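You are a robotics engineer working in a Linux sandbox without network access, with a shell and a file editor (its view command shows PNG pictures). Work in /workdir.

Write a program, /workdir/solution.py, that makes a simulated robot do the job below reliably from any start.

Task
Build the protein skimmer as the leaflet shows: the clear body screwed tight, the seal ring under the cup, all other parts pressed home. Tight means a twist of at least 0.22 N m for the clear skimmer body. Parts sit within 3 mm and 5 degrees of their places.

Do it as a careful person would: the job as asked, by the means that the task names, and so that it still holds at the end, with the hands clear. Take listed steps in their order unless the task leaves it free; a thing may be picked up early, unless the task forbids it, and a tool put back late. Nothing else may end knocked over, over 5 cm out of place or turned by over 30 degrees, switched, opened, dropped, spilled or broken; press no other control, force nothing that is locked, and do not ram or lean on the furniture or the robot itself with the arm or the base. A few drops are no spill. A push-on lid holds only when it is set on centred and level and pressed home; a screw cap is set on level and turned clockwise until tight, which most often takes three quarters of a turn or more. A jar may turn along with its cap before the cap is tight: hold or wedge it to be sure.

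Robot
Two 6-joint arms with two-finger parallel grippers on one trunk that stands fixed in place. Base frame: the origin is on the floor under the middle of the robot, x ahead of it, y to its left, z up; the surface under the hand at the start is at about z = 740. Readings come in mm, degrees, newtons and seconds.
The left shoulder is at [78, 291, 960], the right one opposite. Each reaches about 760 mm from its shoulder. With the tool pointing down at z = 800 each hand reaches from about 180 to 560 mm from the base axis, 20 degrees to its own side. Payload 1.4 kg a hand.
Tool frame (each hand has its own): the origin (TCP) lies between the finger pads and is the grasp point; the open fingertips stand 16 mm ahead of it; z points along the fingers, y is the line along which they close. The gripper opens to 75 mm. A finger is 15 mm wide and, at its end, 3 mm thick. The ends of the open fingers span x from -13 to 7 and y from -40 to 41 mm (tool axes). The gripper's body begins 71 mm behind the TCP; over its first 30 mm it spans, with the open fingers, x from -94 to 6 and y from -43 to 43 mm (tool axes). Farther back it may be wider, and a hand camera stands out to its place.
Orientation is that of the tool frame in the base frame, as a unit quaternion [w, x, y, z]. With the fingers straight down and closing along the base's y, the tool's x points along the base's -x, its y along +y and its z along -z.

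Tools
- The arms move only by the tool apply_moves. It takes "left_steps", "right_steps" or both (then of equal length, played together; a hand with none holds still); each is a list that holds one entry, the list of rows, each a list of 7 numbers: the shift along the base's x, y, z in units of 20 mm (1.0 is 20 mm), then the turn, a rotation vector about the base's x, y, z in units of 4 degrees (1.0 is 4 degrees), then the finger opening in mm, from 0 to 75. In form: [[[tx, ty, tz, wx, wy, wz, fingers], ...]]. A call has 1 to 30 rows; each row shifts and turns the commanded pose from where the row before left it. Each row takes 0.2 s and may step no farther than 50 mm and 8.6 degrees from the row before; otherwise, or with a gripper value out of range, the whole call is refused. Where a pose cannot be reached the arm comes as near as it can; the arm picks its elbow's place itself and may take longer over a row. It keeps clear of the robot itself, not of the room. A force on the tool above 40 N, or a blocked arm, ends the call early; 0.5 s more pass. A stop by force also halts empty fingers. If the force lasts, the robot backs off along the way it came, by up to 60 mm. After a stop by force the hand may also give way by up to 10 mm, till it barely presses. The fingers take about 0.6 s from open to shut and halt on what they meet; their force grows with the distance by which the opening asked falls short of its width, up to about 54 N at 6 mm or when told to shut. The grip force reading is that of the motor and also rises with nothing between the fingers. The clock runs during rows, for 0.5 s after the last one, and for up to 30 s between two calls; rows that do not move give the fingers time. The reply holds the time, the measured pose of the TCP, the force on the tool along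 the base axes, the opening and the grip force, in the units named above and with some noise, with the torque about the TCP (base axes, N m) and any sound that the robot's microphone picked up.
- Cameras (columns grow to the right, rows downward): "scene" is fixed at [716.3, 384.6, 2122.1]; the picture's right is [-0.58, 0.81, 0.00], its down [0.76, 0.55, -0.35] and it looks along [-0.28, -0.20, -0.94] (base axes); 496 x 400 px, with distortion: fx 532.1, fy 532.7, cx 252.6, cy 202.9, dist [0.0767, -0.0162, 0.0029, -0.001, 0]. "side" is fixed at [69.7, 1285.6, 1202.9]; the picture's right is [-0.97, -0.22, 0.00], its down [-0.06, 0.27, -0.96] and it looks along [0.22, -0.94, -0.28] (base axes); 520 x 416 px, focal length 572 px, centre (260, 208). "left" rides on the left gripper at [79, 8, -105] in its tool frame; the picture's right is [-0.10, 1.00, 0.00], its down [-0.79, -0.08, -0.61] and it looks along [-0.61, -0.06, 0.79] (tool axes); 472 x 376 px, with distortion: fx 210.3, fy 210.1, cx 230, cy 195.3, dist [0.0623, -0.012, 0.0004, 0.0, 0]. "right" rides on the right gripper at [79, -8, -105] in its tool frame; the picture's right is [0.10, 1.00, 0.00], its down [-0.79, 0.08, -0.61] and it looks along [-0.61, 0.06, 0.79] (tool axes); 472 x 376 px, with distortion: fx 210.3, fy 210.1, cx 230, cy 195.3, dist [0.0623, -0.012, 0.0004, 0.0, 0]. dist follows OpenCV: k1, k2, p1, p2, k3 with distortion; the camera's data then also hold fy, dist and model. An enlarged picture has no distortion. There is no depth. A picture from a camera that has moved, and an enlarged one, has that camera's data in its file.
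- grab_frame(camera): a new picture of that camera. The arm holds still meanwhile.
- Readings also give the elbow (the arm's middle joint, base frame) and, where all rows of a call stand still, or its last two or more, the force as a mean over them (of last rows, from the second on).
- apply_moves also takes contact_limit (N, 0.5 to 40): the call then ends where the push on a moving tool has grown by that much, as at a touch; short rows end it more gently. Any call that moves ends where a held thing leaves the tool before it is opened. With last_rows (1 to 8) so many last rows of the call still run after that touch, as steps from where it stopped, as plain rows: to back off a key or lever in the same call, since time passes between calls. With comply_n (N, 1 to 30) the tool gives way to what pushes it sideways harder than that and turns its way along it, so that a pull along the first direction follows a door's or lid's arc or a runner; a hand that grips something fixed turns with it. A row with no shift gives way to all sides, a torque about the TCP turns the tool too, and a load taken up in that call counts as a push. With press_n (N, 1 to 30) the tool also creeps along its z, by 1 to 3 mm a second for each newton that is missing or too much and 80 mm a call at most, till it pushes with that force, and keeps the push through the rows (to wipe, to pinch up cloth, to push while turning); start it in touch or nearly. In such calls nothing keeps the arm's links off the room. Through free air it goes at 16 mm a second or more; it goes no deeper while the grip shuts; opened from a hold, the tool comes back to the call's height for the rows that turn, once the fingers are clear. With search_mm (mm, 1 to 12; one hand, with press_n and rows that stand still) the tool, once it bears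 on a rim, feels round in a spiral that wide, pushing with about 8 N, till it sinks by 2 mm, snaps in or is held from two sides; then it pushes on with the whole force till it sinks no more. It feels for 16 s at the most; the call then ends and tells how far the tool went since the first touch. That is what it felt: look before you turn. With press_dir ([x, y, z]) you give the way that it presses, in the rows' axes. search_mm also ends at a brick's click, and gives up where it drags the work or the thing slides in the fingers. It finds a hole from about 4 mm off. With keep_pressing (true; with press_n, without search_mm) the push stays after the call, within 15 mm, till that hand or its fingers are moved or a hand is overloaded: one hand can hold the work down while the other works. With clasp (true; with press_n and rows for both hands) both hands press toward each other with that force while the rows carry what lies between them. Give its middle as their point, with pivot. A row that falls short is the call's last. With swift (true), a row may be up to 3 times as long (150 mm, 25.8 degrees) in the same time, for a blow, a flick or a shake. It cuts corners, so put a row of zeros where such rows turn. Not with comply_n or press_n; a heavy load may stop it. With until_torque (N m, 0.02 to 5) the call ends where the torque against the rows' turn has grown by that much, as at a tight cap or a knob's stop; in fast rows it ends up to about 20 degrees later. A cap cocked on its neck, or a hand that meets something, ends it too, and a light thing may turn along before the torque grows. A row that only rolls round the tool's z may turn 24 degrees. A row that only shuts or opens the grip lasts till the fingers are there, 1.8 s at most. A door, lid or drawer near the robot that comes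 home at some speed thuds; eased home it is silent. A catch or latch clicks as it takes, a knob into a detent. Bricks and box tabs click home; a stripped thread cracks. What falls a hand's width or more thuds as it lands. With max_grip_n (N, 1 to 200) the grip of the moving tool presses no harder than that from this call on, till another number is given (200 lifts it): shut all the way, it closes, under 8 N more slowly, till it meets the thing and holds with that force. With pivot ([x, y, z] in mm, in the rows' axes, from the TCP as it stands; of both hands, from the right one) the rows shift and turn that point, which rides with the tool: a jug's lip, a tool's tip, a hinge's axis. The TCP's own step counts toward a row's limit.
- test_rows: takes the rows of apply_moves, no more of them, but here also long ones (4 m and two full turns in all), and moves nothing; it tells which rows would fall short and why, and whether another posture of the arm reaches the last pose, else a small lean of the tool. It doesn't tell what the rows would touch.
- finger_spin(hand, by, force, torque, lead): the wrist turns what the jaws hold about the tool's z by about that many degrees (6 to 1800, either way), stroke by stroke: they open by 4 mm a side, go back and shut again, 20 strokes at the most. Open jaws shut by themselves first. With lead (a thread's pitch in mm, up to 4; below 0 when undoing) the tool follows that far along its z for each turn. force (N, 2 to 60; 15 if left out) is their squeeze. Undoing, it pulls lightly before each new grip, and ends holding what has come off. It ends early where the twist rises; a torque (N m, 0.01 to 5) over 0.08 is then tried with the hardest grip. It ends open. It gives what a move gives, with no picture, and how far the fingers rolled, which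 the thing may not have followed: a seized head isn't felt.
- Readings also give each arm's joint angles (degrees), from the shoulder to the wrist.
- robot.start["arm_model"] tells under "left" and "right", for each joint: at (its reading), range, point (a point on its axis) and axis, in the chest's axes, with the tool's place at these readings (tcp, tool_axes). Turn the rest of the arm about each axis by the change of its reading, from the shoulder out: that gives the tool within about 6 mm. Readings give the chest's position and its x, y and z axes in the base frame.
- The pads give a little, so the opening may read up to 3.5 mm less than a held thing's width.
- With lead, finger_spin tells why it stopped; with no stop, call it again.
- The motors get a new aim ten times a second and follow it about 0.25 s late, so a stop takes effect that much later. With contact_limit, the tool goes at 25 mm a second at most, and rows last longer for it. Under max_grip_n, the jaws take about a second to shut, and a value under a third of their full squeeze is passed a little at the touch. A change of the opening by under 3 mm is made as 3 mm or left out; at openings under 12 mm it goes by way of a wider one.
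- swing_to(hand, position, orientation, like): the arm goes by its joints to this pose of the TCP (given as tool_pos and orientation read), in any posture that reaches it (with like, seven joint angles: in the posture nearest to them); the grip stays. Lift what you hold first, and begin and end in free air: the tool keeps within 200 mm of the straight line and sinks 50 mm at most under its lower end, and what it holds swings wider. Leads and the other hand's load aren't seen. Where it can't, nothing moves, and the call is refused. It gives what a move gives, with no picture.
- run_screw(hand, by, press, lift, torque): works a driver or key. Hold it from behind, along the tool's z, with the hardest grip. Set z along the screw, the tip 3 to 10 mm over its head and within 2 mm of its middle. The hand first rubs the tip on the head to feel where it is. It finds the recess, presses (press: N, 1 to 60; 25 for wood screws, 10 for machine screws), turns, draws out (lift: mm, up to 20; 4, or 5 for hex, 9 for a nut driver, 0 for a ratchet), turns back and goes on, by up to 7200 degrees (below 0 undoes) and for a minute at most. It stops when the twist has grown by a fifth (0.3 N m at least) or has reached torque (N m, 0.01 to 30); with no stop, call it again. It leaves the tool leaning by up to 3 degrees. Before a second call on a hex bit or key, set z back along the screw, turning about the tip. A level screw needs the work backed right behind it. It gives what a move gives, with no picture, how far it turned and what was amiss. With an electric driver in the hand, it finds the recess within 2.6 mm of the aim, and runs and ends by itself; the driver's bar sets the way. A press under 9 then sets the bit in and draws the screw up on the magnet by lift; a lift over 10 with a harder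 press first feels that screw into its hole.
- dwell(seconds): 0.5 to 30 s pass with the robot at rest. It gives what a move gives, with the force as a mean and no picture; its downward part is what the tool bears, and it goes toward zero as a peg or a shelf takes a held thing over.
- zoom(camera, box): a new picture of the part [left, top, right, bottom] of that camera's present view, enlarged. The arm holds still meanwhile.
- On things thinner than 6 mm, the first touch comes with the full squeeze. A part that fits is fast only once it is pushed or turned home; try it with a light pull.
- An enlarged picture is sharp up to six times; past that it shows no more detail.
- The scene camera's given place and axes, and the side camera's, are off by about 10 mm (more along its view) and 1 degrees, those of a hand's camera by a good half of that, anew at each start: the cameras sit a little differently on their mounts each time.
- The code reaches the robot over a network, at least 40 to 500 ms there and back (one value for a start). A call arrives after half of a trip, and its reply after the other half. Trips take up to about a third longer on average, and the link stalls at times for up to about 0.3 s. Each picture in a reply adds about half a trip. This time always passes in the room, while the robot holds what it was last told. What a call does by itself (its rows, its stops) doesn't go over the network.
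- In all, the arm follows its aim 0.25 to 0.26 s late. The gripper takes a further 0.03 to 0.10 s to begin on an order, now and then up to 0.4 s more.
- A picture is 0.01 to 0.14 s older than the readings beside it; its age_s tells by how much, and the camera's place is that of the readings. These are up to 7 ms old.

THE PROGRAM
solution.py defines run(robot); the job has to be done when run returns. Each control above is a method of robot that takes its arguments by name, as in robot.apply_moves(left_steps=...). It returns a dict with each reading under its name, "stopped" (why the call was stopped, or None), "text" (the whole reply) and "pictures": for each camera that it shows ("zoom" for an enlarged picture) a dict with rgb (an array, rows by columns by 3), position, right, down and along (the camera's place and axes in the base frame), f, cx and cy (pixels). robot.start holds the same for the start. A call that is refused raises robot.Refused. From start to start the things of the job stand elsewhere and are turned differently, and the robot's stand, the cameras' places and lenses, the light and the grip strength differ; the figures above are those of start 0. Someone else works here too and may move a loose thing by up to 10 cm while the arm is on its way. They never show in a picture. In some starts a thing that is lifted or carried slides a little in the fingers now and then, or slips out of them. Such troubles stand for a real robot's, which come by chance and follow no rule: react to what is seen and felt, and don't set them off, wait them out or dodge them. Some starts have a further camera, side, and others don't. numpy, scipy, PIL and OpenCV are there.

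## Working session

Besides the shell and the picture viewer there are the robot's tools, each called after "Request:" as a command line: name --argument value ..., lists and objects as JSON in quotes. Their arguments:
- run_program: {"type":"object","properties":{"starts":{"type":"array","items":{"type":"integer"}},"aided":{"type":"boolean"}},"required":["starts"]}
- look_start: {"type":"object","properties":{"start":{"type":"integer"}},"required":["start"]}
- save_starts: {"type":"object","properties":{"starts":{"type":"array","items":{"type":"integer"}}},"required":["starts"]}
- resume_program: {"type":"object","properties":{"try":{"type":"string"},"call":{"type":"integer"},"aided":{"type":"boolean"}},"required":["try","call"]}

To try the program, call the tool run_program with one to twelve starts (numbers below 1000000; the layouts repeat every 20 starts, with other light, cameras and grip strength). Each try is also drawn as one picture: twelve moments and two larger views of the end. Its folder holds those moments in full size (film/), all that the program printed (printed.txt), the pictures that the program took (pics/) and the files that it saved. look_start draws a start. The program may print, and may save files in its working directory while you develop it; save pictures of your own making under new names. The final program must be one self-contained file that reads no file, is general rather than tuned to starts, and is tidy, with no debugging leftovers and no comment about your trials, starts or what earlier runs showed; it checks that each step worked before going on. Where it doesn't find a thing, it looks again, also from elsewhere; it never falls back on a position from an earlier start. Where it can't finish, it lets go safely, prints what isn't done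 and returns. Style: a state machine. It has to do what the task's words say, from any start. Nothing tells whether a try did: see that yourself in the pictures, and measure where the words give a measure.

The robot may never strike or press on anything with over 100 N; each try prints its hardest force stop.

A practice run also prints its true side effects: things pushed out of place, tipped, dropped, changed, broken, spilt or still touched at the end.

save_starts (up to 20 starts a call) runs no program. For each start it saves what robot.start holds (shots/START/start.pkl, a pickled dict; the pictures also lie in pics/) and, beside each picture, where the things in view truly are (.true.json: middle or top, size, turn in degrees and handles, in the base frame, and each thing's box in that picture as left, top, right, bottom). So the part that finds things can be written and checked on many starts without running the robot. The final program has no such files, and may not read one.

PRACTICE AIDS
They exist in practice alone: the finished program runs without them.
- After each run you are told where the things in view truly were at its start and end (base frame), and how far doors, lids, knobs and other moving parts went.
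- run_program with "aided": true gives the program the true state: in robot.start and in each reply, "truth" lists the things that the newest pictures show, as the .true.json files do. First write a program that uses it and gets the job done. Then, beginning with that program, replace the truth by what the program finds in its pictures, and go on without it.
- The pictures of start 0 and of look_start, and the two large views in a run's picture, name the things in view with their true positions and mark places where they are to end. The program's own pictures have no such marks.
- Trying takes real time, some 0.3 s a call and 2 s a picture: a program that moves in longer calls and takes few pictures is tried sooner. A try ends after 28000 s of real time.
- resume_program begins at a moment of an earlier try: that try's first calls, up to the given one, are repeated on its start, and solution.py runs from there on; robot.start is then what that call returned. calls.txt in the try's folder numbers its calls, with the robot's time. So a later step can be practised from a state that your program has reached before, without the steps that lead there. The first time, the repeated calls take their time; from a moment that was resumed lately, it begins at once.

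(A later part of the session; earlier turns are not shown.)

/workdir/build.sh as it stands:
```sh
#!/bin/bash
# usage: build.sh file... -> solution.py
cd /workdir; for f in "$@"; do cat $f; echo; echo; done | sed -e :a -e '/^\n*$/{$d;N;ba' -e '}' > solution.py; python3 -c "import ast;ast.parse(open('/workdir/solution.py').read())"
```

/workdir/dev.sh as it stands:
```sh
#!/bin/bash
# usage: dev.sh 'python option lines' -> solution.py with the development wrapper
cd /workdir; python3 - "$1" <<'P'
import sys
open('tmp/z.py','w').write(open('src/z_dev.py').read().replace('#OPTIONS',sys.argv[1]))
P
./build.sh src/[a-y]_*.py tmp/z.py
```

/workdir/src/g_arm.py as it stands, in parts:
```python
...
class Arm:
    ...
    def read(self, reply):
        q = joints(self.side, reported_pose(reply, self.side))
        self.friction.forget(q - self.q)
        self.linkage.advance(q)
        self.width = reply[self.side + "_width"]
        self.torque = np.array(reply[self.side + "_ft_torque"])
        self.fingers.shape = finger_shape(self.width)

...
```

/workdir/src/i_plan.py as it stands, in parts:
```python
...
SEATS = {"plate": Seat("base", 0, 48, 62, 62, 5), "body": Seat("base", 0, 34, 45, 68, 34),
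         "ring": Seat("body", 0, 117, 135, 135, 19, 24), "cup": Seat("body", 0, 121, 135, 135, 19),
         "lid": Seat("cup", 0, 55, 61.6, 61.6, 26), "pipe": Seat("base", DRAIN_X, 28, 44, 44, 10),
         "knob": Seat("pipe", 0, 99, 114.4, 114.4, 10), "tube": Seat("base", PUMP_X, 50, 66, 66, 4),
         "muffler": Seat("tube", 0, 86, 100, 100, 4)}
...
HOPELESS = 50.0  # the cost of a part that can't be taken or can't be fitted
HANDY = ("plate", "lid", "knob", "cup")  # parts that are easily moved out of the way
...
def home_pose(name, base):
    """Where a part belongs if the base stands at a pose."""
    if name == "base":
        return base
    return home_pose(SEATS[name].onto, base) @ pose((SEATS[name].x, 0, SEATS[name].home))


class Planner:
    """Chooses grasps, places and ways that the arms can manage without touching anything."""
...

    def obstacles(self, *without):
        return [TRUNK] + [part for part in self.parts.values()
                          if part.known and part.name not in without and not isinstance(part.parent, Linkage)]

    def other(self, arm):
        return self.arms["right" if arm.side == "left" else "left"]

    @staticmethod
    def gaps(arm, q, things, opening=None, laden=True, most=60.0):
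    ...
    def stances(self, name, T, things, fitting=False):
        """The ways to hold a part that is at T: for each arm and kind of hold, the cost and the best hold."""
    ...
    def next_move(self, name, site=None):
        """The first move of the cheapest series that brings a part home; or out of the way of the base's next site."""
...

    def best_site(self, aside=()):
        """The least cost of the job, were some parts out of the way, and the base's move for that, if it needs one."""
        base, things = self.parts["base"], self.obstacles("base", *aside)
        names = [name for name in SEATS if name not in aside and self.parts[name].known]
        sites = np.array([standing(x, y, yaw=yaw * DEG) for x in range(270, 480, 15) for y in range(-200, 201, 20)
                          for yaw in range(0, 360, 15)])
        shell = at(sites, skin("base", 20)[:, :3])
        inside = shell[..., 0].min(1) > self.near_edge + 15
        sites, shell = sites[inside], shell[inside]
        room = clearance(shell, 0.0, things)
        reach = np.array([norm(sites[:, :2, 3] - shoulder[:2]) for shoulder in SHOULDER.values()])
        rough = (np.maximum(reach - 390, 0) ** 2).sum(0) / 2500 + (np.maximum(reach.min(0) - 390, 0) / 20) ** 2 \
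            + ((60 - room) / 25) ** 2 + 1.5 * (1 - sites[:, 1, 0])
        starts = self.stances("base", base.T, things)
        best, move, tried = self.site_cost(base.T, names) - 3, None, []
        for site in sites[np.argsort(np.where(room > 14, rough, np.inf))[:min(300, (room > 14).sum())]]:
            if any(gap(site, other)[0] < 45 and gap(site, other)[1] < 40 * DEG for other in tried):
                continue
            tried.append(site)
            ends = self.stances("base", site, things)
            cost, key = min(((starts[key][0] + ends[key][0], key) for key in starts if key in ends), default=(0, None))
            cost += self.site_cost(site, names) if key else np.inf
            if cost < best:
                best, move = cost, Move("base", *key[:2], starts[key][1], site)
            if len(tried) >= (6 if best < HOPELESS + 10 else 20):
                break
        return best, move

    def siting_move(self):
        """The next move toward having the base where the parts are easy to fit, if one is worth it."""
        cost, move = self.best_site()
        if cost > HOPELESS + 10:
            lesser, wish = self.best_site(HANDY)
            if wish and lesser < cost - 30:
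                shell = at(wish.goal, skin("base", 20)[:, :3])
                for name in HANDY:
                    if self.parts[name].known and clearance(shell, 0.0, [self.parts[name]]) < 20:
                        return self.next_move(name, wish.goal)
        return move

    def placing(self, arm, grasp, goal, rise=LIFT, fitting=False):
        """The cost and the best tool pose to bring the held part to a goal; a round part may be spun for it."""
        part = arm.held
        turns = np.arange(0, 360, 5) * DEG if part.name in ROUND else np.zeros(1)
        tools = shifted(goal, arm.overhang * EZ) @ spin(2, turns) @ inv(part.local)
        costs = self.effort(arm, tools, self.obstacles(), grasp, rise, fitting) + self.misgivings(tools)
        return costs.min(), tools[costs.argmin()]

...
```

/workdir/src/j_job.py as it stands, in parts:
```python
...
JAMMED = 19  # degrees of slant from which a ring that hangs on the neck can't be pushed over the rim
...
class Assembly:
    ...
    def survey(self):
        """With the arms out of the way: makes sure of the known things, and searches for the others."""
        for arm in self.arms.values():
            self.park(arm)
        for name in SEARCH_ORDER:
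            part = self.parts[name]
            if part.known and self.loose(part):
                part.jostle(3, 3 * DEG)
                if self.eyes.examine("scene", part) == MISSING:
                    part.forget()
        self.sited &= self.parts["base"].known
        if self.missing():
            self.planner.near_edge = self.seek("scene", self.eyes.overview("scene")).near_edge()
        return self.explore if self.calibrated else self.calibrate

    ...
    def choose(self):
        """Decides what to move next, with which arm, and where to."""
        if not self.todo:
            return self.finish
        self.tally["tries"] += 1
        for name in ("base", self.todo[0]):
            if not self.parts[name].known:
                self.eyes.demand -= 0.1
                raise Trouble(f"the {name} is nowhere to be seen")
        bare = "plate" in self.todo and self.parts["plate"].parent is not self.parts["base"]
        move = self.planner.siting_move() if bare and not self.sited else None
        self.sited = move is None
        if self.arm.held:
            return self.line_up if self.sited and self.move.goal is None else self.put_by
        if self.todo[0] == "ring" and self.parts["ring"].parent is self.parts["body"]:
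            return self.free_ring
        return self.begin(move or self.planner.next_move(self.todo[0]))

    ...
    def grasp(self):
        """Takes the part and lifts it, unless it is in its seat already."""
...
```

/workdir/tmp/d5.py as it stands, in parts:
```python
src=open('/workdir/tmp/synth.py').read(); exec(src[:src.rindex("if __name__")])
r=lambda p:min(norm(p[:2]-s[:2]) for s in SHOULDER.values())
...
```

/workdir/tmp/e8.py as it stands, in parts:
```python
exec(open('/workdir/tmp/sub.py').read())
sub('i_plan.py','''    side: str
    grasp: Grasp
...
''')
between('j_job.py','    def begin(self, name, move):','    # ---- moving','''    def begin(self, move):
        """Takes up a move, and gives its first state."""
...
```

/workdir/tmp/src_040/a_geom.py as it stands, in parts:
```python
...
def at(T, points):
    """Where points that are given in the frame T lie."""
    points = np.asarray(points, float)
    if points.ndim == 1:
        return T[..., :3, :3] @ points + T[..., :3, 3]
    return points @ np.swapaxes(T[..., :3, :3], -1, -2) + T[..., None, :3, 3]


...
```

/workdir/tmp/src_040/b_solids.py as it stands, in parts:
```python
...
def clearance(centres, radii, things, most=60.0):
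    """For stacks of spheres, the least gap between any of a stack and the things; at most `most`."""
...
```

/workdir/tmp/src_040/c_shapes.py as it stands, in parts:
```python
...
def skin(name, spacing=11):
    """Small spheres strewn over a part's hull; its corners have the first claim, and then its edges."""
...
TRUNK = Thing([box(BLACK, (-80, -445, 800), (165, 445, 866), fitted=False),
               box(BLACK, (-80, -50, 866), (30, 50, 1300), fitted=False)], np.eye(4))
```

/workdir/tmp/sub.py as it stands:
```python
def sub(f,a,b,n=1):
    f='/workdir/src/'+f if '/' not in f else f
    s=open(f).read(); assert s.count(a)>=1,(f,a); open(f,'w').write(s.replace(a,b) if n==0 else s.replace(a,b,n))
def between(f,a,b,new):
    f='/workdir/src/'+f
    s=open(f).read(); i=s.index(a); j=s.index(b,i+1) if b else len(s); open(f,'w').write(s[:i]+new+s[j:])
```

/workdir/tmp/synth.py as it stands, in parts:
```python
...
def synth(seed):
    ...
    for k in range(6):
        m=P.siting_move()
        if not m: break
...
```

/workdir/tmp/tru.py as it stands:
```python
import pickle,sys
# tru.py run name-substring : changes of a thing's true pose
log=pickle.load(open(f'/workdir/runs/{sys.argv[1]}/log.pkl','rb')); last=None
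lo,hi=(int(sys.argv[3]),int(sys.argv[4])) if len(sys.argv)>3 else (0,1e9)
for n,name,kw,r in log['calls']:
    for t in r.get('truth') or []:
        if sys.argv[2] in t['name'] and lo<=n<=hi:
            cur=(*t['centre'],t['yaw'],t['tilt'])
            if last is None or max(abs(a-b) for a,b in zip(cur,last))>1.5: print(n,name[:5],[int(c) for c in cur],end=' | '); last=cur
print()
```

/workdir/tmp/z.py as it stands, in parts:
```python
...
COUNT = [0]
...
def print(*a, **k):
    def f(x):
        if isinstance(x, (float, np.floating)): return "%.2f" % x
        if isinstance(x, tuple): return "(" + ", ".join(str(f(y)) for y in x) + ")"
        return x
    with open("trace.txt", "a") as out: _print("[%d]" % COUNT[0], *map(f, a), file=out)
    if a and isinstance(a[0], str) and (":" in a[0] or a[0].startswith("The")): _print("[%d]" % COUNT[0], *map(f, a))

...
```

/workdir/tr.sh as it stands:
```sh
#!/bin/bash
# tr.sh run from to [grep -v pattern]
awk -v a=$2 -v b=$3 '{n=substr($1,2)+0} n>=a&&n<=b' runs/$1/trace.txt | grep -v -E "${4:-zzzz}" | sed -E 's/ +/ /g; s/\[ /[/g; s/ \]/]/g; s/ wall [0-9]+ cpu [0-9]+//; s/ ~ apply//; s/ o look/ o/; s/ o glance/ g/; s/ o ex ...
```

```bash
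cd /workdir && cp -r src tmp/src_052 && cat > tmp/e9.py <<'E'
exec(open('/workdir/tmp/sub.py').read())
between('i_plan.py','    def obstacles(self, *without):','    def other(self, arm):','''    def obstacles(self, *without):
        """All that stands about, but for some parts, and but for what rides on those or on a hand."""
        def stays(part):
            return part is None or isinstance(part, Part) and part.name not in without and stays(part.parent)

        return [TRUNK] + [part for part in self.parts.values() if part.known and stays(part)]

''')
sub('i_plan.py','''    def best_site(self, aside=()):
        """The least cost of the job, were some parts out of the way, and the base's move for that, if it needs one."""
        base, things = self.parts["base"], self.obstacles("base", *aside)
        names = [name for name in SEATS if name not in aside and self.parts[name].known]
''','''    def best_site(self, names, aside=()):
        """The least cost of fitting these parts, were some out of the way, and the base's move for that, if any."""
        base, things = self.parts["base"], self.obstacles("base", *aside)
        names = [name for name in names if name not in aside and self.parts[name].known]
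''')
sub('i_plan.py','''        starts = self.stances("base", base.T, things)
''','''        starts = self.stances("base", base.T, things + [part for part in self.parts.values() if part.parent is base])
''')
between('i_plan.py','    def siting_move(self):','    def placing(self','''    def workable(self, names):
        """Whether the arms can reach the seats of these parts with the base where it is."""
        return all(self.stances(name, home_pose(name, self.parts["base"].T), [TRUNK], fitting=True) for name in names)

    def siting_move(self, names):
        """The next move toward having the base where these parts are easy to fit, if one is worth it.
        On a crowded table that may be to take a small part out of the way."""
        cost, move = self.best_site(names)
        if cost > HOPELESS + 10:
            aside = [name for name in HANDY if name in names and self.parts[name].known]
            lesser, wish = self.best_site(names, aside)
            if wish and lesser < cost - 30:
                shell = at(wish.goal, skin("base", 20)[:, :3])
                for name in aside:
                    if clearance(shell, 0.0, [self.parts[name]]) < 20:
                        return self.next_move(name, wish.goal)
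        return move

''')
sub('j_job.py','''        self.sited &= self.parts["base"].known
''','')
between('j_job.py','''        bare = "plate" in self.todo''','''        self.sited = move is None''','''        movable = "body" in self.todo and self.parts[self.todo[0]].parent is not self.parts["base"]
        stays = not movable or self.sited and self.planner.workable(self.todo)
        move = None if stays else self.planner.siting_move(self.todo)
''')
sub('/workdir/tmp/synth.py','P.siting_move()','P.siting_move(names)')
E
python3 tmp/e9.py; awk 'length>120' src/[a-y]_*.py; grep -n "== choose\|== inspect" runs/052_start80/trace.txt | head -4 | cut -c1-80; grep -n "== choose" runs/052_start92/trace.txt | head -3 | cut -c1-80
```

```text
45:[47] == choose base left wall 100 cpu 15 
99:[79] == inspect plate left wall 163 cpu 22 [0.53 0.33 0.17]
105:[83] == choose plate left wall 166 cpu 22 [0.05 0.01 0.07]
149:[121] == choose body left wall 209 cpu 31 [411.9   10.03  99.8 ]
45:[48] == choose base left wall 100 cpu 13 
80:[75] == choose base left wall 147 cpu 18 
149:[118] == choose plate left wall 210 cpu 21 [0.08 0.07 0.09]
```

```bash
cd /workdir && cat > tmp/x3.py <<'E'
RESUME=("052_start92",118,"choose")
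_bs, _sc, _n = Planner.best_site, Planner.site_cost, [0]
_N = [0]
def _best(self, names, aside=()):
    _N[0] += 1
    r = (120, None) if _N[0] == 1 else _bs(self, names, aside)
    print("best: ", r[0], r[1] and r[1].goal[:3, 3], r[1] and r[1].grasp.height)
    return r
Planner.best_site = _best
Planner.site_cost = lambda self, site, names: _sc(self, site, names) + 20 * (site[0, 3] > 400)
def SEED(job, robot):
    job.sited = False
    return "choose"
STOP_AT=lambda job,state,part: "body" not in job.todo or COUNT[0]>400
E
./dev.sh "$(cat tmp/x3.py)"
```

```text
(no output)
```

Request:
resume_program --try "052_start92" --call 118 --aided true

```text
start 92: the program ran to its end; ended at 561 s after 246 calls; force stops 0; side effects: none; picture: runs/053_start92/film.png
truly, at the start (base frame, mm): skimmer base middle [568.0, 85.0, 773.0], turned 119.0 degrees; black seal ring middle [404.0, -51.0, 761.0], turned -92.0 degrees; red bubble plate middle [355.0, 128.0, 750.0], turned -14.0 degrees; clear skimmer body middle [541.0, 351.0, 773.0], turned 72.0 degrees; collection cup middle [523.0, -355.0, 771.0], turned 70.0 degrees; red cup lid middle [465.0, -215.0, 753.0], turned 98.0 degrees; grey drain pipe middle [628.0, 423.0, 797.0], turned -68.0 degrees; red level knob middle [399.0, 218.0, 754.0], turned 53.0 degrees; blue air tube middle [401.0, -133.0, 800.0], turned -92.0 degrees; white air muffler middle [628.0, -197.0, 753.0], turned 80.0 degrees; skimmer parts holder middle [403.0, -81.0, 754.0], turned -92.0 degrees
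truly, at the end (base frame, mm): skimmer base middle [335.0, 121.0, 773.0], turned 98.0 degrees; black seal ring middle [404.0, -51.0, 761.0], turned -92.0 degrees; red bubble plate middle [335.0, 121.0, 798.0], turned 26.0 degrees; clear skimmer body middle [335.0, 121.0, 842.0], turned -33.0 degrees; collection cup middle [523.0, -355.0, 771.0], turned 70.0 degrees; red cup lid middle [465.0, -215.0, 753.0], turned 98.0 degrees; grey drain pipe middle [628.0, 423.0, 797.0], turned -68.0 degrees; red level knob middle [376.0, 349.0, 754.0], turned 77.0 degrees; blue air tube middle [401.0, -133.0, 800.0], turned -92.0 degrees; white air muffler middle [628.0, -197.0, 753.0], turned 80.0 degrees; skimmer parts holder middle [403.0, -81.0, 754.0], turned -92.0 degrees
[118] best:  120 None None
[118] best:  21.65 [360. 100. 740.] 37
[142] best:  29.85 [315. 120. 740.] 37
[170] set_down: the base is not where it was
wall 476 cpu 28 calls 364
```

```bash
cd /workdir && grep "== set_down\|== choose\|truth" runs/053_start92/trace.txt | sed -E 's/ +/ /g; s/ wall [0-9]+ cpu [0-9]+//' | cut -c1-110 | head -16
```

```text
[118] == choose plate left [0.08 0.07 0.09]
[130] truth [399.0, 218.0, 754.0] 0 53.00 [740.0, 767.0] base [446.0, 130.0, 773.0] 67.00 0
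[133] truth [397.0, 218.0, 791.0] 1 53.00 [777.0, 805.0] base [446.0, 130.0, 773.0] 67.00 0
[133] == set_down knob left [310.46 -60.87 0.75]
[142] truth [376.0, 349.0, 754.0] 0 77.00 [740.0, 767.0] base [446.0, 130.0, 773.0] 67.00 0
[142] == choose knob left [264.61 -98.95 0.03]
[153] truth [446.0, 130.0, 773.0] 0 67.00 [740.0, 806.0] base [446.0, 130.0, 773.0] 67.00 0
[157] truth [443.0, 129.0, 792.0] 12 70.00 [738.0, 847.0] base [443.0, 129.0, 792.0] 70.00 12
[157] == set_down base left 
[170] truth [335.0, 121.0, 773.0] 0 98.00 [740.0, 806.0] base [335.0, 121.0, 773.0] 98.00 0
[170] truth [335.0, 121.0, 773.0] 0 98.00 [740.0, 806.0] base [335.0, 121.0, 773.0] 98.00 0
[172] truth [335.0, 121.0, 773.0] 0 98.00 [740.0, 806.0] base [335.0, 121.0, 773.0] 98.00 0
[184] truth [335.0, 121.0, 773.0] 0 98.00 [740.0, 806.0] base [335.0, 121.0, 773.0] 98.00 0
[184] truth [335.0, 121.0, 773.0] 0 98.00 [740.0, 806.0] base [335.0, 121.0, 773.0] 98.00 0
[184] == choose base left 
[196] truth [538.0, 352.0, 773.0] 100 99.00 [719.0, 826.0] base [335.0, 121.0, 773.0] 98.00 0
```

```bash
cd /workdir && ./tr.sh 053_start92 153 170 | cut -c1-170; python3 tmp/tru.py 053_start92 base 155 170
```

```text
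[153] o left base 0.89/0/359/0.4
[153] truth [446, 130, 773] 0 67 [740, 806] base [446, 130, 773] 67 0
[153] == grasp base left 
[154] l 2 [471.4 190.1 783.5] F [4 0.6 2.3] M [0.03 0.12 -0.02] w 27.70 50.80 
[155] l 8 [463.6 188.1 818] F [0.8 -0.4 -7] M [0.26 -0.02 0.04] w 27.80 51.40 
[156] o left fingers 0.93/0/114/0.3; base!missing 0.17/2/185/2.3
[157] o left fingers 0.93/0/114/0.3; base 0.92/3/180/8.5
[157] truth [443, 129, 792] 12 70 [738, 847] base [443, 129, 792] 70 12
[157] == set_down base left 
[158] l 10 [321.9 172.9 830.7] F [5.8 0.3 -1.9] M [-0.34 0.07 0.21] w 27 50.80 
[159] o left fingers 0.80/0/117/0.2; base!missing 0.20/4/276/2.7
[160] o left fingers 0.80/0/117/0.2; base!missing 0.23/4/280/12.1
[161] g left base!missing 0.24/1/255/6.3; plate 0.49/1/105/10.6; 
[162] l 8 [320.1 174.7 810.8] F [0.8 2.3 0.1] M [-0.39 0.16 0.12] w 27 51 
[163] l 8 [317.3 184.8 799.3] F [0.2 3.1 1.8] M [-0.44 0.16 0.17] w 27 50.90 
[164] l 8 [317.7 185.8 798] F [0.4 1.9 1.2] M [-0.38 0.2 0.21] w 27 51.30 
[165] l 8 [318.7 185.6 793] F [2.4 4.1 0.7] M [-0.25 0.23 0.07] w 27 51.40 
[166] l 2 [318.9 187 790.8] F [-1.4 1.1 -0.4] M [-0.32 0.16 0.09] w 27 50.60 
[167] l 2 [318.3 186.1 790.8] F [0.8 0 1] M [0.01 -0.04 -0.02] w 45 0 
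[168] l 8 [319.7 199.5 831.7] F [-0.1 -0.4 -1.3] M [-0.03 0.01 0.02] w 45 0.10 
[169] o left base!missing 0.17/7/442/6.2
[170] o left base!missing 0.21/2/447/7.5
[170] set_down: the base is not where it was
[170] truth [335, 121, 773] 0 98 [740, 806] base [335, 121, 773] 98 0
[170] == recover base left 
[170] truth [335, 121, 773] 0 98 [740, 806] base [335, 121, 773] 98 0
[170] == get_clear base left 
155 apply [443, 129, 792, 70, 12] | 158 apply [346, 110, 805, 108, 23] | 162 apply [337, 108, 793, 101, 17] | 163 apply [331, 118, 784, 98, 10] | 165 apply [332, 119, 780, 98, 8] | 166 apply [332, 120, 779, 98, 6] | 167 apply [335, 121, 773, 98, 0] | 
```

```bash
cd /workdir && ./build.sh src/[a-y]_*.py && sed -n 1,30p solution.py && sed -n '/^class Assembly/,/def __init__/p' solution.py && sed -n '/def choose/,/def reach/p' solution.py && python3 - <<'E'
import ast,re,collections
s=open('/workdir/solution.py').read(); t=ast.parse(s)
words=collections.Counter(re.findall(r'[A-Za-z_]\w*',s))
names=set()
for n in ast.walk(t):
    if isinstance(n,(ast.FunctionDef,ast.ClassDef)): names.add(n.name)
    if isinstance(n,ast.Name) and isinstance(n.ctx,ast.Store): names.add(n.id)
    if isinstance(n,ast.Attribute) and isinstance(n.ctx,ast.Store): names.add(n.attr)
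    if isinstance(n,(ast.Import,ast.ImportFrom)): names|={a.asname or a.name for a in n.names}
print('used once:',[n for n in names if words[n]<2])
print(len(s.splitlines()), max(map(len,s.splitlines())), re.findall(r'.*(?:open\(|pickle|truth|TODO|debug).*',s))
E
```

```text
"""Builds the protein skimmer with two soft arms.

The parts are known by their shapes. Their outlines are fitted to the pictures, and one Kalman filter
turns these fits into the poses of the parts and the errors of the arms and cameras. A state machine
(see Assembly) picks each part, lines it up by sight, presses or screws it home and checks the result.
"""
import collections
import contextlib
import copy
import functools
import heapq
import itertools
import math
from typing import NamedTuple, Optional

import cv2
import numpy as np
from scipy.spatial import ConvexHull
from scipy.spatial.distance import cdist
from scipy.spatial.transform import Rotation

# ------------------------------------------------------------------ geometry
# Lengths are in mm, angles in radians, poses are 4 x 4 matrices; most functions also take stacks of them.

DEG = math.pi / 180
TABLE = 740.0
EX, EY, EZ = np.eye(3)
LEVEL = np.array([1.0, 1.0, 0.0])


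class Assembly:
    """The state machine. Each state is a method that returns the next one; Trouble leads to `recover`.

    survey > calibrate > explore > choose > reach > close_in > grasp
    grasp > set_down > choose                        to turn a part or to pass it to the other arm
    grasp > line_up > press <> feel > release > inspect > choose
    grasp > line_up > set_on > screw <> regrip > release
    grasp > line_up > release > find_ring > inspect  the ring needs no pressing
    choose > free_ring > reach > close_in > tamp > release, or > grasp
    choose > finish
    recover > get_clear > survey                     and after too many tries: give_up > finish
    """

    def __init__(self, robot):
    def choose(self):
        """Decides what to move next, with which arm, and where to."""
        if not self.todo:
            return self.finish
        self.tally["tries"] += 1
        for name in ("base", self.todo[0]):
            if not self.parts[name].known:
                self.eyes.demand -= 0.1
                raise Trouble(f"the {name} is nowhere to be seen")
        movable = "body" in self.todo and self.parts[self.todo[0]].parent is not self.parts["base"]
        stays = not movable or self.sited and self.planner.workable(self.todo)
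        move = None if stays else self.planner.siting_move(self.todo)
        self.sited = move is None
        if self.arm.held:
            return self.line_up if self.sited and self.move.goal is None else self.put_by
        if self.todo[0] == "ring" and self.parts["ring"].parent is self.parts["body"]:
            return self.free_ring
        return self.begin(move or self.planner.next_move(self.todo[0]))

    def free_ring(self):
        """A ring that hangs on the neck's rim is pushed down; if it is too steep for that, it is set on anew."""
        ring = self.parts["ring"]
        self.tally["hangs"] += 1
        if (ring.slant > JAMMED) == bool(self.tally["hangs"] % 3):  # every third time the other way is tried
            return self.begin(self.planner.by_crest())
        return self.begin(self.planner.astride(heading(azimuth(ring.axis))))

    def reach(self):
used once: ['__len__']
2567 120 []
```

```bash
cd /workdir && python3 - <<'E'
exec(open('/workdir/tmp/sub.py').read())
sub('j_job.py','''        self.tally["hangs"] += 1
        if (ring.slant > JAMMED) == bool(self.tally["hangs"] % 3):  # every third time the other way is tried
''','''        limit = (JAMMED, JAMMED, 10, 90)[self.tally["hangs"] % 4]  # if one way fails, the other gets its turn
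        self.tally["hangs"] += 1
        if ring.slant > limit:
''')
between('j_job.py','    survey > calibrate','    """\n\n    def __init__','''    survey > calibrate > explore > choose > reach > close_in > grasp
    grasp > set_down > choose                              to shift or turn a part, or to pass it to the other arm
    grasp > line_up > press <> feel > release > inspect    most parts
    grasp > line_up > set_on > screw <> regrip > release   the body
    grasp > line_up > release > find_ring > inspect        the ring, which needs no pressing
    choose > free_ring > reach > close_in > tamp | unhook  if the ring hangs on the neck's rim
    inspect > choose > finish
    recover > get_clear > survey                           and after too many tries: give_up > finish
''')
E
./build.sh src/[a-y]_*.py && awk 'length>120' solution.py; rm -rf tmp/src_054; cp -r src tmp/src_054; md5sum solution.py
```

```text
b81e5dbbb5c8c1bb57c244eb7f680040  solution.py
```

Request:
run_program --starts '[122,123,125,126,127,128,129,130,131,132,133,139]'

```text
start 122: the program ran to its end; ended at 906 s after 634 calls; force stops 0; side effects: none; picture: runs/054_start122/film.png
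truly, at the start (base frame, mm): skimmer base middle [290.0, 31.0, 773.0], turned -152.0 degrees; black seal ring middle [514.0, -179.0, 761.0], turned -87.0 degrees; red bubble plate middle [342.0, 233.0, 750.0], turned -143.0 degrees; clear skimmer body middle [508.0, 69.0, 773.0], turned -10.0 degrees; collection cup middle [313.0, -276.0, 771.0], turned -97.0 degrees; red cup lid middle [225.0, -289.0, 753.0], turned 105.0 degrees; grey drain pipe middle [272.0, 351.0, 797.0], turned -106.0 degrees; red level knob middle [382.0, 373.0, 754.0], turned -29.0 degrees; blue air tube middle [518.0, -261.0, 800.0], turned -87.0 degrees; white air muffler middle [198.0, -102.0, 753.0], turned -32.0 degrees; skimmer parts holder middle [516.0, -209.0, 754.0], turned -87.0 degrees
truly, at the end (base frame, mm): skimmer base middle [291.0, 31.0, 773.0], turned -153.0 degrees; black seal ring middle [290.0, 32.0, 893.0], turned 33.0 degrees; red bubble plate middle [291.0, 31.0, 798.0], turned -175.0 degrees; clear skimmer body middle [291.0, 31.0, 842.0], turned 3.0 degrees; collection cup middle [291.0, 31.0, 926.0], turned -69.0 degrees; red cup lid middle [291.0, 31.0, 964.0], turned 90.0 degrees; grey drain pipe middle [230.0, 0.0, 826.0], turned 151.0 degrees; red level knob middle [230.0, 0.0, 881.0], turned -147.0 degrees; blue air tube middle [349.0, 62.0, 840.0], turned 162.0 degrees; white air muffler middle [349.0, 62.0, 897.0], turned -132.0 degrees
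reach: the lid is not where it was
The skimmer is built.

start 123: the program ran to its end; ended at 945 s after 640 calls; force stops 0; side effects: none; picture: runs/054_start123/film.png
truly, at the start (base frame, mm): skimmer base middle [469.0, 130.0, 773.0], turned 9.0 degrees; black seal ring middle [522.0, -171.0, 761.0], turned -92.0 degrees; red bubble plate middle [341.0, -28.0, 750.0], turned 76.0 degrees; clear skimmer body middle [649.0, 331.0, 773.0], turned 117.0 degrees; collection cup middle [463.0, -349.0, 771.0], turned 64.0 degrees; red cup lid middle [526.0, -67.0, 753.0], turned 72.0 degrees; grey drain pipe middle [364.0, 395.0, 797.0], turned -121.0 degrees; red level knob middle [443.0, -45.0, 754.0], turned 122.0 degrees; blue air tube middle [520.0, -253.0, 800.0], turned -92.0 degrees; white air muffler middle [568.0, -374.0, 753.0], turned 130.0 degrees; skimmer parts holder middle [522.0, -201.0, 754.0], turned -92.0 degrees
truly, at the end (base frame, mm): skimmer base middle [376.0, 80.0, 773.0], turned 1.0 degrees; black seal ring middle [377.0, 80.0, 893.0], turned -23.0 degrees; red bubble plate middle [376.0, 80.0, 798.0], turned 86.0 degrees; clear skimmer body middle [376.0, 80.0, 842.0], turned -1.0 degrees; collection cup middle [376.0, 80.0, 926.0], turned 113.0 degrees; red cup lid middle [376.0, 80.0, 964.0], turned 90.0 degrees; grey drain pipe middle [444.0, 81.0, 826.0], turned -74.0 degrees; red level knob middle [444.0, 81.0, 881.0], turned 124.0 degrees; blue air tube middle [310.0, 80.0, 840.0], turned -9.0 degrees; white air muffler middle [310.0, 80.0, 897.0], turned -93.0 degrees
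The skimmer is built.

start 125: the program ran to its end; ended at 689 s after 592 calls; force stops 0; side effects: none; picture: runs/054_start125/film.png
truly, at the start (base frame, mm): skimmer base middle [441.0, 159.0, 773.0], turned -76.0 degrees; black seal ring middle [436.0, -134.0, 761.0], turned -90.0 degrees; red bubble plate middle [252.0, -52.0, 750.0], turned 145.0 degrees; clear skimmer body middle [272.0, 323.0, 773.0], turned 64.0 degrees; collection cup middle [320.0, -423.0, 771.0], turned 156.0 degrees; red cup lid middle [356.0, -4.0, 753.0], turned -119.0 degrees; grey drain pipe middle [391.0, 314.0, 797.0], turned -62.0 degrees; red level knob middle [278.0, 24.0, 754.0], turned 34.0 degrees; blue air tube middle [436.0, -216.0, 800.0], turned -90.0 degrees; white air muffler middle [339.0, -155.0, 753.0], turned -106.0 degrees; skimmer parts holder middle [436.0, -164.0, 754.0], turned -90.0 degrees; leaflet middle [690.0, 97.0, 873.0], turned -88.0 degrees
truly, at the end (base frame, mm): skimmer base middle [282.0, 142.0, 773.0], turned 135.0 degrees; black seal ring middle [282.0, 142.0, 893.0], turned 108.0 degrees; red bubble plate middle [282.0, 142.0, 798.0], turned 179.0 degrees; clear skimmer body middle [282.0, 142.0, 842.0], turned -23.0 degrees; collection cup middle [311.0, -414.0, 771.0], turned 152.0 degrees; red cup lid middle [356.0, -4.0, 753.0], turned -119.0 degrees; grey drain pipe middle [391.0, 314.0, 797.0], turned -62.0 degrees; red level knob middle [278.0, 24.0, 754.0], turned 34.0 degrees; blue air tube middle [436.0, -216.0, 800.0], turned -90.0 degrees; white air muffler middle [339.0, -155.0, 753.0], turned -106.0 degrees
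grasp: the base has slipped out of the fingers
line_up: the cup has slipped out of the fingers
reach: the cup is not where it was
reach: the cup is not where it was
reach: the cup is not where it was
reach: the cup is not where it was
reach: the cup is not where it was
reach: the cup is not where it was
reach: the cup is not where it was
reach: the cup is not where it was
reach: the cup is not where it was
Not fitted: cup, lid, pipe, knob, tube, muffler

start 126: the program ran to its end; ended at 950 s after 609 calls; force stops 0; side effects: none; picture: runs/054_start126/film.png
truly, at the start (base frame, mm): skimmer base middle [345.0, 33.0, 773.0], turned 20.0 degrees; black seal ring middle [536.0, -41.0, 761.0], turned -106.0 degrees; red bubble plate middle [493.0, 236.0, 750.0], turned -112.0 degrees; clear skimmer body middle [328.0, 257.0, 773.0], turned -17.0 degrees; collection cup middle [483.0, -254.0, 771.0], turned 136.0 degrees; red cup lid middle [275.0, -295.0, 753.0], turned 154.0 degrees; grey drain pipe middle [498.0, 501.0, 797.0], turned -115.0 degrees; red level knob middle [285.0, 170.0, 754.0], turned 5.0 degrees; blue air tube middle [514.0, -119.0, 800.0], turned -106.0 degrees; white air muffler middle [280.0, -136.0, 753.0], turned -93.0 degrees; skimmer parts holder middle [528.0, -69.0, 754.0], turned -106.0 degrees
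truly, at the end (base frame, mm): skimmer base middle [345.0, 33.0, 773.0], turned 20.0 degrees; black seal ring middle [345.0, 33.0, 893.0], turned -44.0 degrees; red bubble plate middle [345.0, 33.0, 798.0], turned -153.0 degrees; clear skimmer body middle [345.0, 33.0, 842.0], turned -127.0 degrees; collection cup middle [345.0, 33.0, 926.0], turned -175.0 degrees; red cup lid middle [345.0, 33.0, 964.0], turned -83.0 degrees; grey drain pipe middle [409.0, 56.0, 826.0], turned 169.0 degrees; red level knob middle [409.0, 56.0, 881.0], turned 72.0 degrees; blue air tube middle [283.0, 10.0, 840.0], turned 121.0 degrees; white air muffler middle [283.0, 10.0, 897.0], turned 105.0 degrees
set_down: the body has slipped out of the fingers
reach: the body is not where it was
The skimmer is built.

start 127: the program ran to its end; ended at 1218 s after 750 calls; force stops 0; side effects: none; picture: runs/054_start127/film.png
truly, at the start (base frame, mm): skimmer base middle [538.0, -93.0, 773.0], turned 78.0 degrees; black seal ring middle [468.0, -274.0, 761.0], turned -97.0 degrees; red bubble plate middle [358.0, 89.0, 750.0], turned -72.0 degrees; clear skimmer body middle [508.0, 171.0, 773.0], turned -61.0 degrees; collection cup middle [350.0, -509.0, 771.0], turned -16.0 degrees; red cup lid middle [332.0, -18.0, 753.0], turned 70.0 degrees; grey drain pipe middle [634.0, 226.0, 797.0], turned -99.0 degrees; red level knob middle [409.0, -109.0, 754.0], turned -94.0 degrees; blue air tube middle [458.0, -355.0, 800.0], turned -97.0 degrees; white air muffler middle [530.0, -429.0, 753.0], turned -104.0 degrees; skimmer parts holder middle [465.0, -304.0, 754.0], turned -97.0 degrees
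truly, at the end (base frame, mm): skimmer base middle [335.0, -156.0, 773.0], turned 107.0 degrees; black seal ring middle [335.0, -155.0, 893.0], turned -56.0 degrees; red bubble plate middle [335.0, -156.0, 798.0], turned -32.0 degrees; clear skimmer body middle [335.0, -156.0, 842.0], turned 169.0 degrees; collection cup middle [335.0, -156.0, 926.0], turned 41.0 degrees; red cup lid middle [335.0, -156.0, 964.0], turned 52.0 degrees; grey drain pipe middle [316.0, -90.0, 826.0], turned -169.0 degrees; red level knob middle [316.0, -90.0, 881.0], turned -97.0 degrees; blue air tube middle [354.0, -219.0, 840.0], turned -127.0 degrees; white air muffler middle [354.0, -219.0, 897.0], turned -85.0 degrees
reach: the base is not where it was
set_down: the base is not where it was
set_down: the body has slipped out of the fingers
set_down: the body has slipped out of the fingers
The skimmer is built.

start 128: the program ran to its end; ended at 1030 s after 692 calls; force stops 0; side effects: none; picture: runs/054_start128/film.png
truly, at the start (base frame, mm): skimmer base middle [444.0, 5.0, 773.0], turned -67.0 degrees; black seal ring middle [358.0, -266.0, 761.0], turned -56.0 degrees; red bubble plate middle [267.0, -131.0, 750.0], turned -11.0 degrees; clear skimmer body middle [606.0, 386.0, 773.0], turned -140.0 degrees; collection cup middle [580.0, -488.0, 771.0], turned 150.0 degrees; red cup lid middle [305.0, 45.0, 753.0], turned -116.0 degrees; grey drain pipe middle [521.0, 224.0, 797.0], turned -57.0 degrees; red level knob middle [454.0, 315.0, 754.0], turned 175.0 degrees; blue air tube middle [404.0, -333.0, 800.0], turned -56.0 degrees; white air muffler middle [572.0, -110.0, 753.0], turned -112.0 degrees; skimmer parts holder middle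 [374.0, -290.0, 754.0], turned -56.0 degrees
truly, at the end (base frame, mm): skimmer base middle [369.0, -76.0, 773.0], turned 120.0 degrees; black seal ring middle [369.0, -75.0, 893.0], turned -40.0 degrees; red bubble plate middle [369.0, -76.0, 798.0], turned -35.0 degrees; clear skimmer body middle [369.0, -76.0, 842.0], turned 118.0 degrees; collection cup middle [369.0, -76.0, 926.0], turned -150.0 degrees; red cup lid middle [369.0, -76.0, 964.0], turned -147.0 degrees; grey drain pipe middle [335.0, -17.0, 826.0], turned 108.0 degrees; red level knob middle [335.0, -17.0, 881.0], turned -124.0 degrees; blue air tube middle [402.0, -133.0, 840.0], turned -74.0 degrees; white air muffler middle [402.0, -133.0, 897.0], turned -80.0 degrees; skimmer parts holder middle [373.0, -291.0, 754.0], turned -57.0 degrees
reach: the body is not where it was
The skimmer is built.

start 129: the program ran to its end; ended at 910 s after 627 calls; force stops 0; side effects: none; picture: runs/054_start129/film.png
truly, at the start (base frame, mm): skimmer base middle [349.0, -31.0, 773.0], turned -24.0 degrees; black seal ring middle [346.0, -223.0, 761.0], turned -67.0 degrees; red bubble plate middle [403.0, 416.0, 750.0], turned 123.0 degrees; clear skimmer body middle [530.0, 255.0, 773.0], turned 51.0 degrees; collection cup middle [393.0, -452.0, 771.0], turned 1.0 degrees; red cup lid middle [523.0, -191.0, 753.0], turned 82.0 degrees; grey drain pipe middle [312.0, 308.0, 797.0], turned -102.0 degrees; red level knob middle [196.0, 15.0, 754.0], turned -162.0 degrees; blue air tube middle [378.0, -298.0, 800.0], turned -67.0 degrees; white air muffler middle [236.0, -390.0, 753.0], turned -15.0 degrees; skimmer parts holder middle [358.0, -250.0, 754.0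], turned -67.0 degrees; leaflet middle [693.0, -136.0, 873.0], turned -95.0 degrees
truly, at the end (base frame, mm): skimmer base middle [282.0, -38.0, 773.0], turned 75.0 degrees; black seal ring middle [282.0, -38.0, 893.0], turned 5.0 degrees; red bubble plate middle [282.0, -38.0, 798.0], turned 58.0 degrees; clear skimmer body middle [282.0, -38.0, 842.0], turned 103.0 degrees; collection cup middle [282.0, -38.0, 926.0], turned 74.0 degrees; red cup lid middle [282.0, -38.0, 964.0], turned 116.0 degrees; grey drain pipe middle [300.0, 28.0, 826.0], turned -89.0 degrees; red level knob middle [300.0, 28.0, 881.0], turned -64.0 degrees; blue air tube middle [265.0, -101.0, 840.0], turned -104.0 degrees; white air muffler middle [265.0, -101.0, 897.0], turned 115.0 degrees; skimmer parts holder middle [355.0, -249.0, 754.0], turned -69.0 degrees
line_up: the right arm was stopped: out of reach
The skimmer is built.

start 130: the program ran to its end; ended at 869 s after 645 calls; force stops 0; side effects: none; picture: runs/054_start130/film.png
truly, at the start (base frame, mm): skimmer base middle [409.0, -75.0, 773.0], turned -127.0 degrees; black seal ring middle [325.0, -251.0, 761.0], turned -88.0 degrees; red bubble plate middle [217.0, -47.0, 750.0], turned 4.0 degrees; clear skimmer body middle [262.0, 459.0, 773.0], turned 108.0 degrees; collection cup middle [441.0, -506.0, 771.0], turned -138.0 degrees; red cup lid middle [227.0, -377.0, 753.0], turned -73.0 degrees; grey drain pipe middle [307.0, 341.0, 797.0], turned -52.0 degrees; red level knob middle [403.0, 102.0, 754.0], turned 49.0 degrees; blue air tube middle [328.0, -332.0, 800.0], turned -88.0 degrees; white air muffler middle [330.0, -411.0, 753.0], turned 18.0 degrees; skimmer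 parts holder middle [326.0, -280.0, 754.0], turned -88.0 degrees
truly, at the end (base frame, mm): skimmer base middle [349.0, -37.0, 773.0], turned 74.0 degrees; black seal ring middle [349.0, -38.0, 893.0], turned 34.0 degrees; red bubble plate middle [349.0, -37.0, 798.0], turned -75.0 degrees; clear skimmer body middle [349.0, -37.0, 842.0], turned 33.0 degrees; collection cup middle [349.0, -37.0, 926.0], turned -64.0 degrees; red cup lid middle [349.0, -37.0, 964.0], turned -114.0 degrees; grey drain pipe middle [368.0, 28.0, 826.0], turned -49.0 degrees; red level knob middle [368.0, 28.0, 881.0], turned 93.0 degrees; blue air tube middle [330.0, -101.0, 840.0], turned -122.0 degrees; white air muffler middle [330.0, -101.0, 897.0], turned -53.0 degrees; skimmer parts holder middle [326.0, -281.0, 754.0], turned -88.0 degrees
reach: the base is not where it was
The skimmer is built.

start 131: the program ran to its end; ended at 1093 s after 611 calls; force stops 0; side effects: none; picture: runs/054_start131/film.png
truly, at the start (base frame, mm): skimmer base middle [455.0, 78.0, 773.0], turned -30.0 degrees; black seal ring middle [485.0, -93.0, 761.0], turned -83.0 degrees; red bubble plate middle [435.0, 440.0, 750.0], turned -144.0 degrees; clear skimmer body middle [413.0, 273.0, 773.0], turned -147.0 degrees; collection cup middle [364.0, -126.0, 771.0], turned -42.0 degrees; red cup lid middle [660.0, -309.0, 753.0], turned 70.0 degrees; grey drain pipe middle [523.0, 380.0, 797.0], turned -59.0 degrees; red level knob middle [607.0, 42.0, 754.0], turned 3.0 degrees; blue air tube middle [495.0, -174.0, 800.0], turned -83.0 degrees; white air muffler middle [505.0, -320.0, 753.0], turned -110.0 degrees; skimmer parts holder middle [489.0,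 -123.0, 754.0], turned -83.0 degrees
truly, at the end (base frame, mm): skimmer base middle [316.0, 42.0, 773.0], turned 89.0 degrees; black seal ring middle [316.0, 42.0, 893.0], turned -31.0 degrees; red bubble plate middle [316.0, 42.0, 798.0], turned 156.0 degrees; clear skimmer body middle [316.0, 42.0, 842.0], turned 15.0 degrees; collection cup middle [316.0, 42.0, 926.0], turned -19.0 degrees; red cup lid middle [316.0, 42.0, 964.0], turned 124.0 degrees; grey drain pipe middle [317.0, 110.0, 826.0], turned -134.0 degrees; red level knob middle [317.0, 110.0, 881.0], turned -36.0 degrees; blue air tube middle [315.0, -24.0, 840.0], turned -99.0 degrees; white air muffler middle [315.0, -24.0, 897.0], turned -51.0 degrees
reach: the pipe is not where it was
The skimmer is built.

start 132: the program ran to its end; ended at 1252 s after 768 calls; force stops 0; side effects: none; picture: runs/054_start132/film.png
truly, at the start (base frame, mm): skimmer base middle [568.0, 85.0, 773.0], turned 119.0 degrees; black seal ring middle [404.0, -51.0, 761.0], turned -92.0 degrees; red bubble plate middle [355.0, 128.0, 750.0], turned -14.0 degrees; clear skimmer body middle [540.0, 351.0, 773.0], turned 72.0 degrees; collection cup middle [523.0, -355.0, 771.0], turned 70.0 degrees; red cup lid middle [465.0, -215.0, 753.0], turned 98.0 degrees; grey drain pipe middle [628.0, 423.0, 797.0], turned -68.0 degrees; red level knob middle [399.0, 218.0, 754.0], turned 53.0 degrees; blue air tube middle [401.0, -133.0, 800.0], turned -92.0 degrees; white air muffler middle [628.0, -197.0, 753.0], turned 80.0 degrees; skimmer parts holder middle [403.0, -81.0, 754.0], turned -92.0 degrees
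truly, at the end (base frame, mm): skimmer base middle [452.0, 101.0, 773.0], turned -105.0 degrees; black seal ring middle [452.0, 101.0, 893.0], turned -110.0 degrees; red bubble plate middle [452.0, 101.0, 798.0], turned -5.0 degrees; clear skimmer body middle [452.0, 101.0, 842.0], turned 151.0 degrees; collection cup middle [452.0, 101.0, 926.0], turned 128.0 degrees; red cup lid middle [452.0, 101.0, 964.0], turned 158.0 degrees; grey drain pipe middle [435.0, 35.0, 826.0], turned 22.0 degrees; red level knob middle [435.0, 35.0, 881.0], turned -6.0 degrees; blue air tube middle [469.0, 165.0, 840.0], turned 150.0 degrees; white air muffler middle [469.0, 165.0, 897.0], turned 125.0 degrees
The skimmer is built.

start 133: the program ran to its end; ended at 769 s after 515 calls; force stops 0; side effects: none; picture: runs/054_start133/film.png
truly, at the start (base frame, mm): skimmer base middle [509.0, 38.0, 773.0], turned -2.0 degrees; black seal ring middle [428.0, -263.0, 761.0], turned -117.0 degrees; red bubble plate middle [616.0, 345.0, 750.0], turned 143.0 degrees; clear skimmer body middle [436.0, 186.0, 773.0], turned -79.0 degrees; collection cup middle [583.0, -396.0, 771.0], turned -105.0 degrees; red cup lid middle [492.0, -462.0, 753.0], turned -177.0 degrees; grey drain pipe middle [372.0, 357.0, 797.0], turned -79.0 degrees; red level knob middle [554.0, 147.0, 754.0], turned -78.0 degrees; blue air tube middle [391.0, -336.0, 800.0], turned -117.0 degrees; white air muffler middle [532.0, -203.0, 753.0], turned -154.0 degrees; skimmer parts holder middle [414.0, -290.0, 754.0], turned -117.0 degrees
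truly, at the end (base frame, mm): skimmer base middle [323.0, 58.0, 773.0], turned 91.0 degrees; black seal ring middle [322.0, 58.0, 893.0], turned -21.0 degrees; red bubble plate middle [323.0, 58.0, 798.0], turned 80.0 degrees; clear skimmer body middle [323.0, 58.0, 842.0], turned -90.0 degrees; collection cup middle [323.0, 58.0, 926.0], turned -38.0 degrees; red cup lid middle [323.0, 58.0, 963.0], turned -109.0 degrees; grey drain pipe middle [322.0, 126.0, 826.0], turned -50.0 degrees; red level knob middle [322.0, 126.0, 881.0], turned -139.0 degrees; blue air tube middle [323.0, -8.0, 840.0], turned -140.0 degrees; white air muffler middle [323.0, -8.0, 897.0], turned -54.0 degrees; skimmer parts holder middle [413.0, -289.0, 754.0], turned -118.0 degrees
The skimmer is built.

start 139: the program ran to its end; ended at 1152 s after 720 calls; force stops 0; side effects: none; picture: runs/054_start139/film.png
truly, at the start (base frame, mm): skimmer base middle [525.0, 129.0, 773.0], turned 158.0 degrees; black seal ring middle [629.0, -81.0, 761.0], turned -115.0 degrees; red bubble plate middle [381.0, 397.0, 750.0], turned 115.0 degrees; clear skimmer body middle [669.0, 542.0, 773.0], turned 58.0 degrees; collection cup middle [426.0, -318.0, 771.0], turned -98.0 degrees; red cup lid middle [361.0, 186.0, 753.0], turned 16.0 degrees; grey drain pipe middle [484.0, 346.0, 797.0], turned -91.0 degrees; red level knob middle [708.0, 290.0, 754.0], turned -37.0 degrees; blue air tube middle [595.0, -156.0, 800.0], turned -115.0 degrees; white air muffler middle [379.0, -210.0, 753.0], turned -42.0 degrees
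truly, at the end (base frame, mm): skimmer base middle [373.0, -36.0, 773.0], turned 91.0 degrees; black seal ring middle [374.0, -37.0, 893.0], turned -48.0 degrees; red bubble plate middle [373.0, -36.0, 798.0], turned 175.0 degrees; clear skimmer body middle [373.0, -36.0, 842.0], turned -67.0 degrees; collection cup middle [373.0, -36.0, 926.0], turned -55.0 degrees; red cup lid middle [373.0, -36.0, 964.0], turned -11.0 degrees; grey drain pipe middle [372.0, 32.0, 826.0], turned -120.0 degrees; red level knob middle [372.0, 32.0, 881.0], turned -82.0 degrees; blue air tube middle [374.0, -102.0, 840.0], turned -69.0 degrees; white air muffler middle [374.0, -102.0, 897.0], turned -72.0 degrees
reach: the plate is not where it was
The skimmer is built.
```

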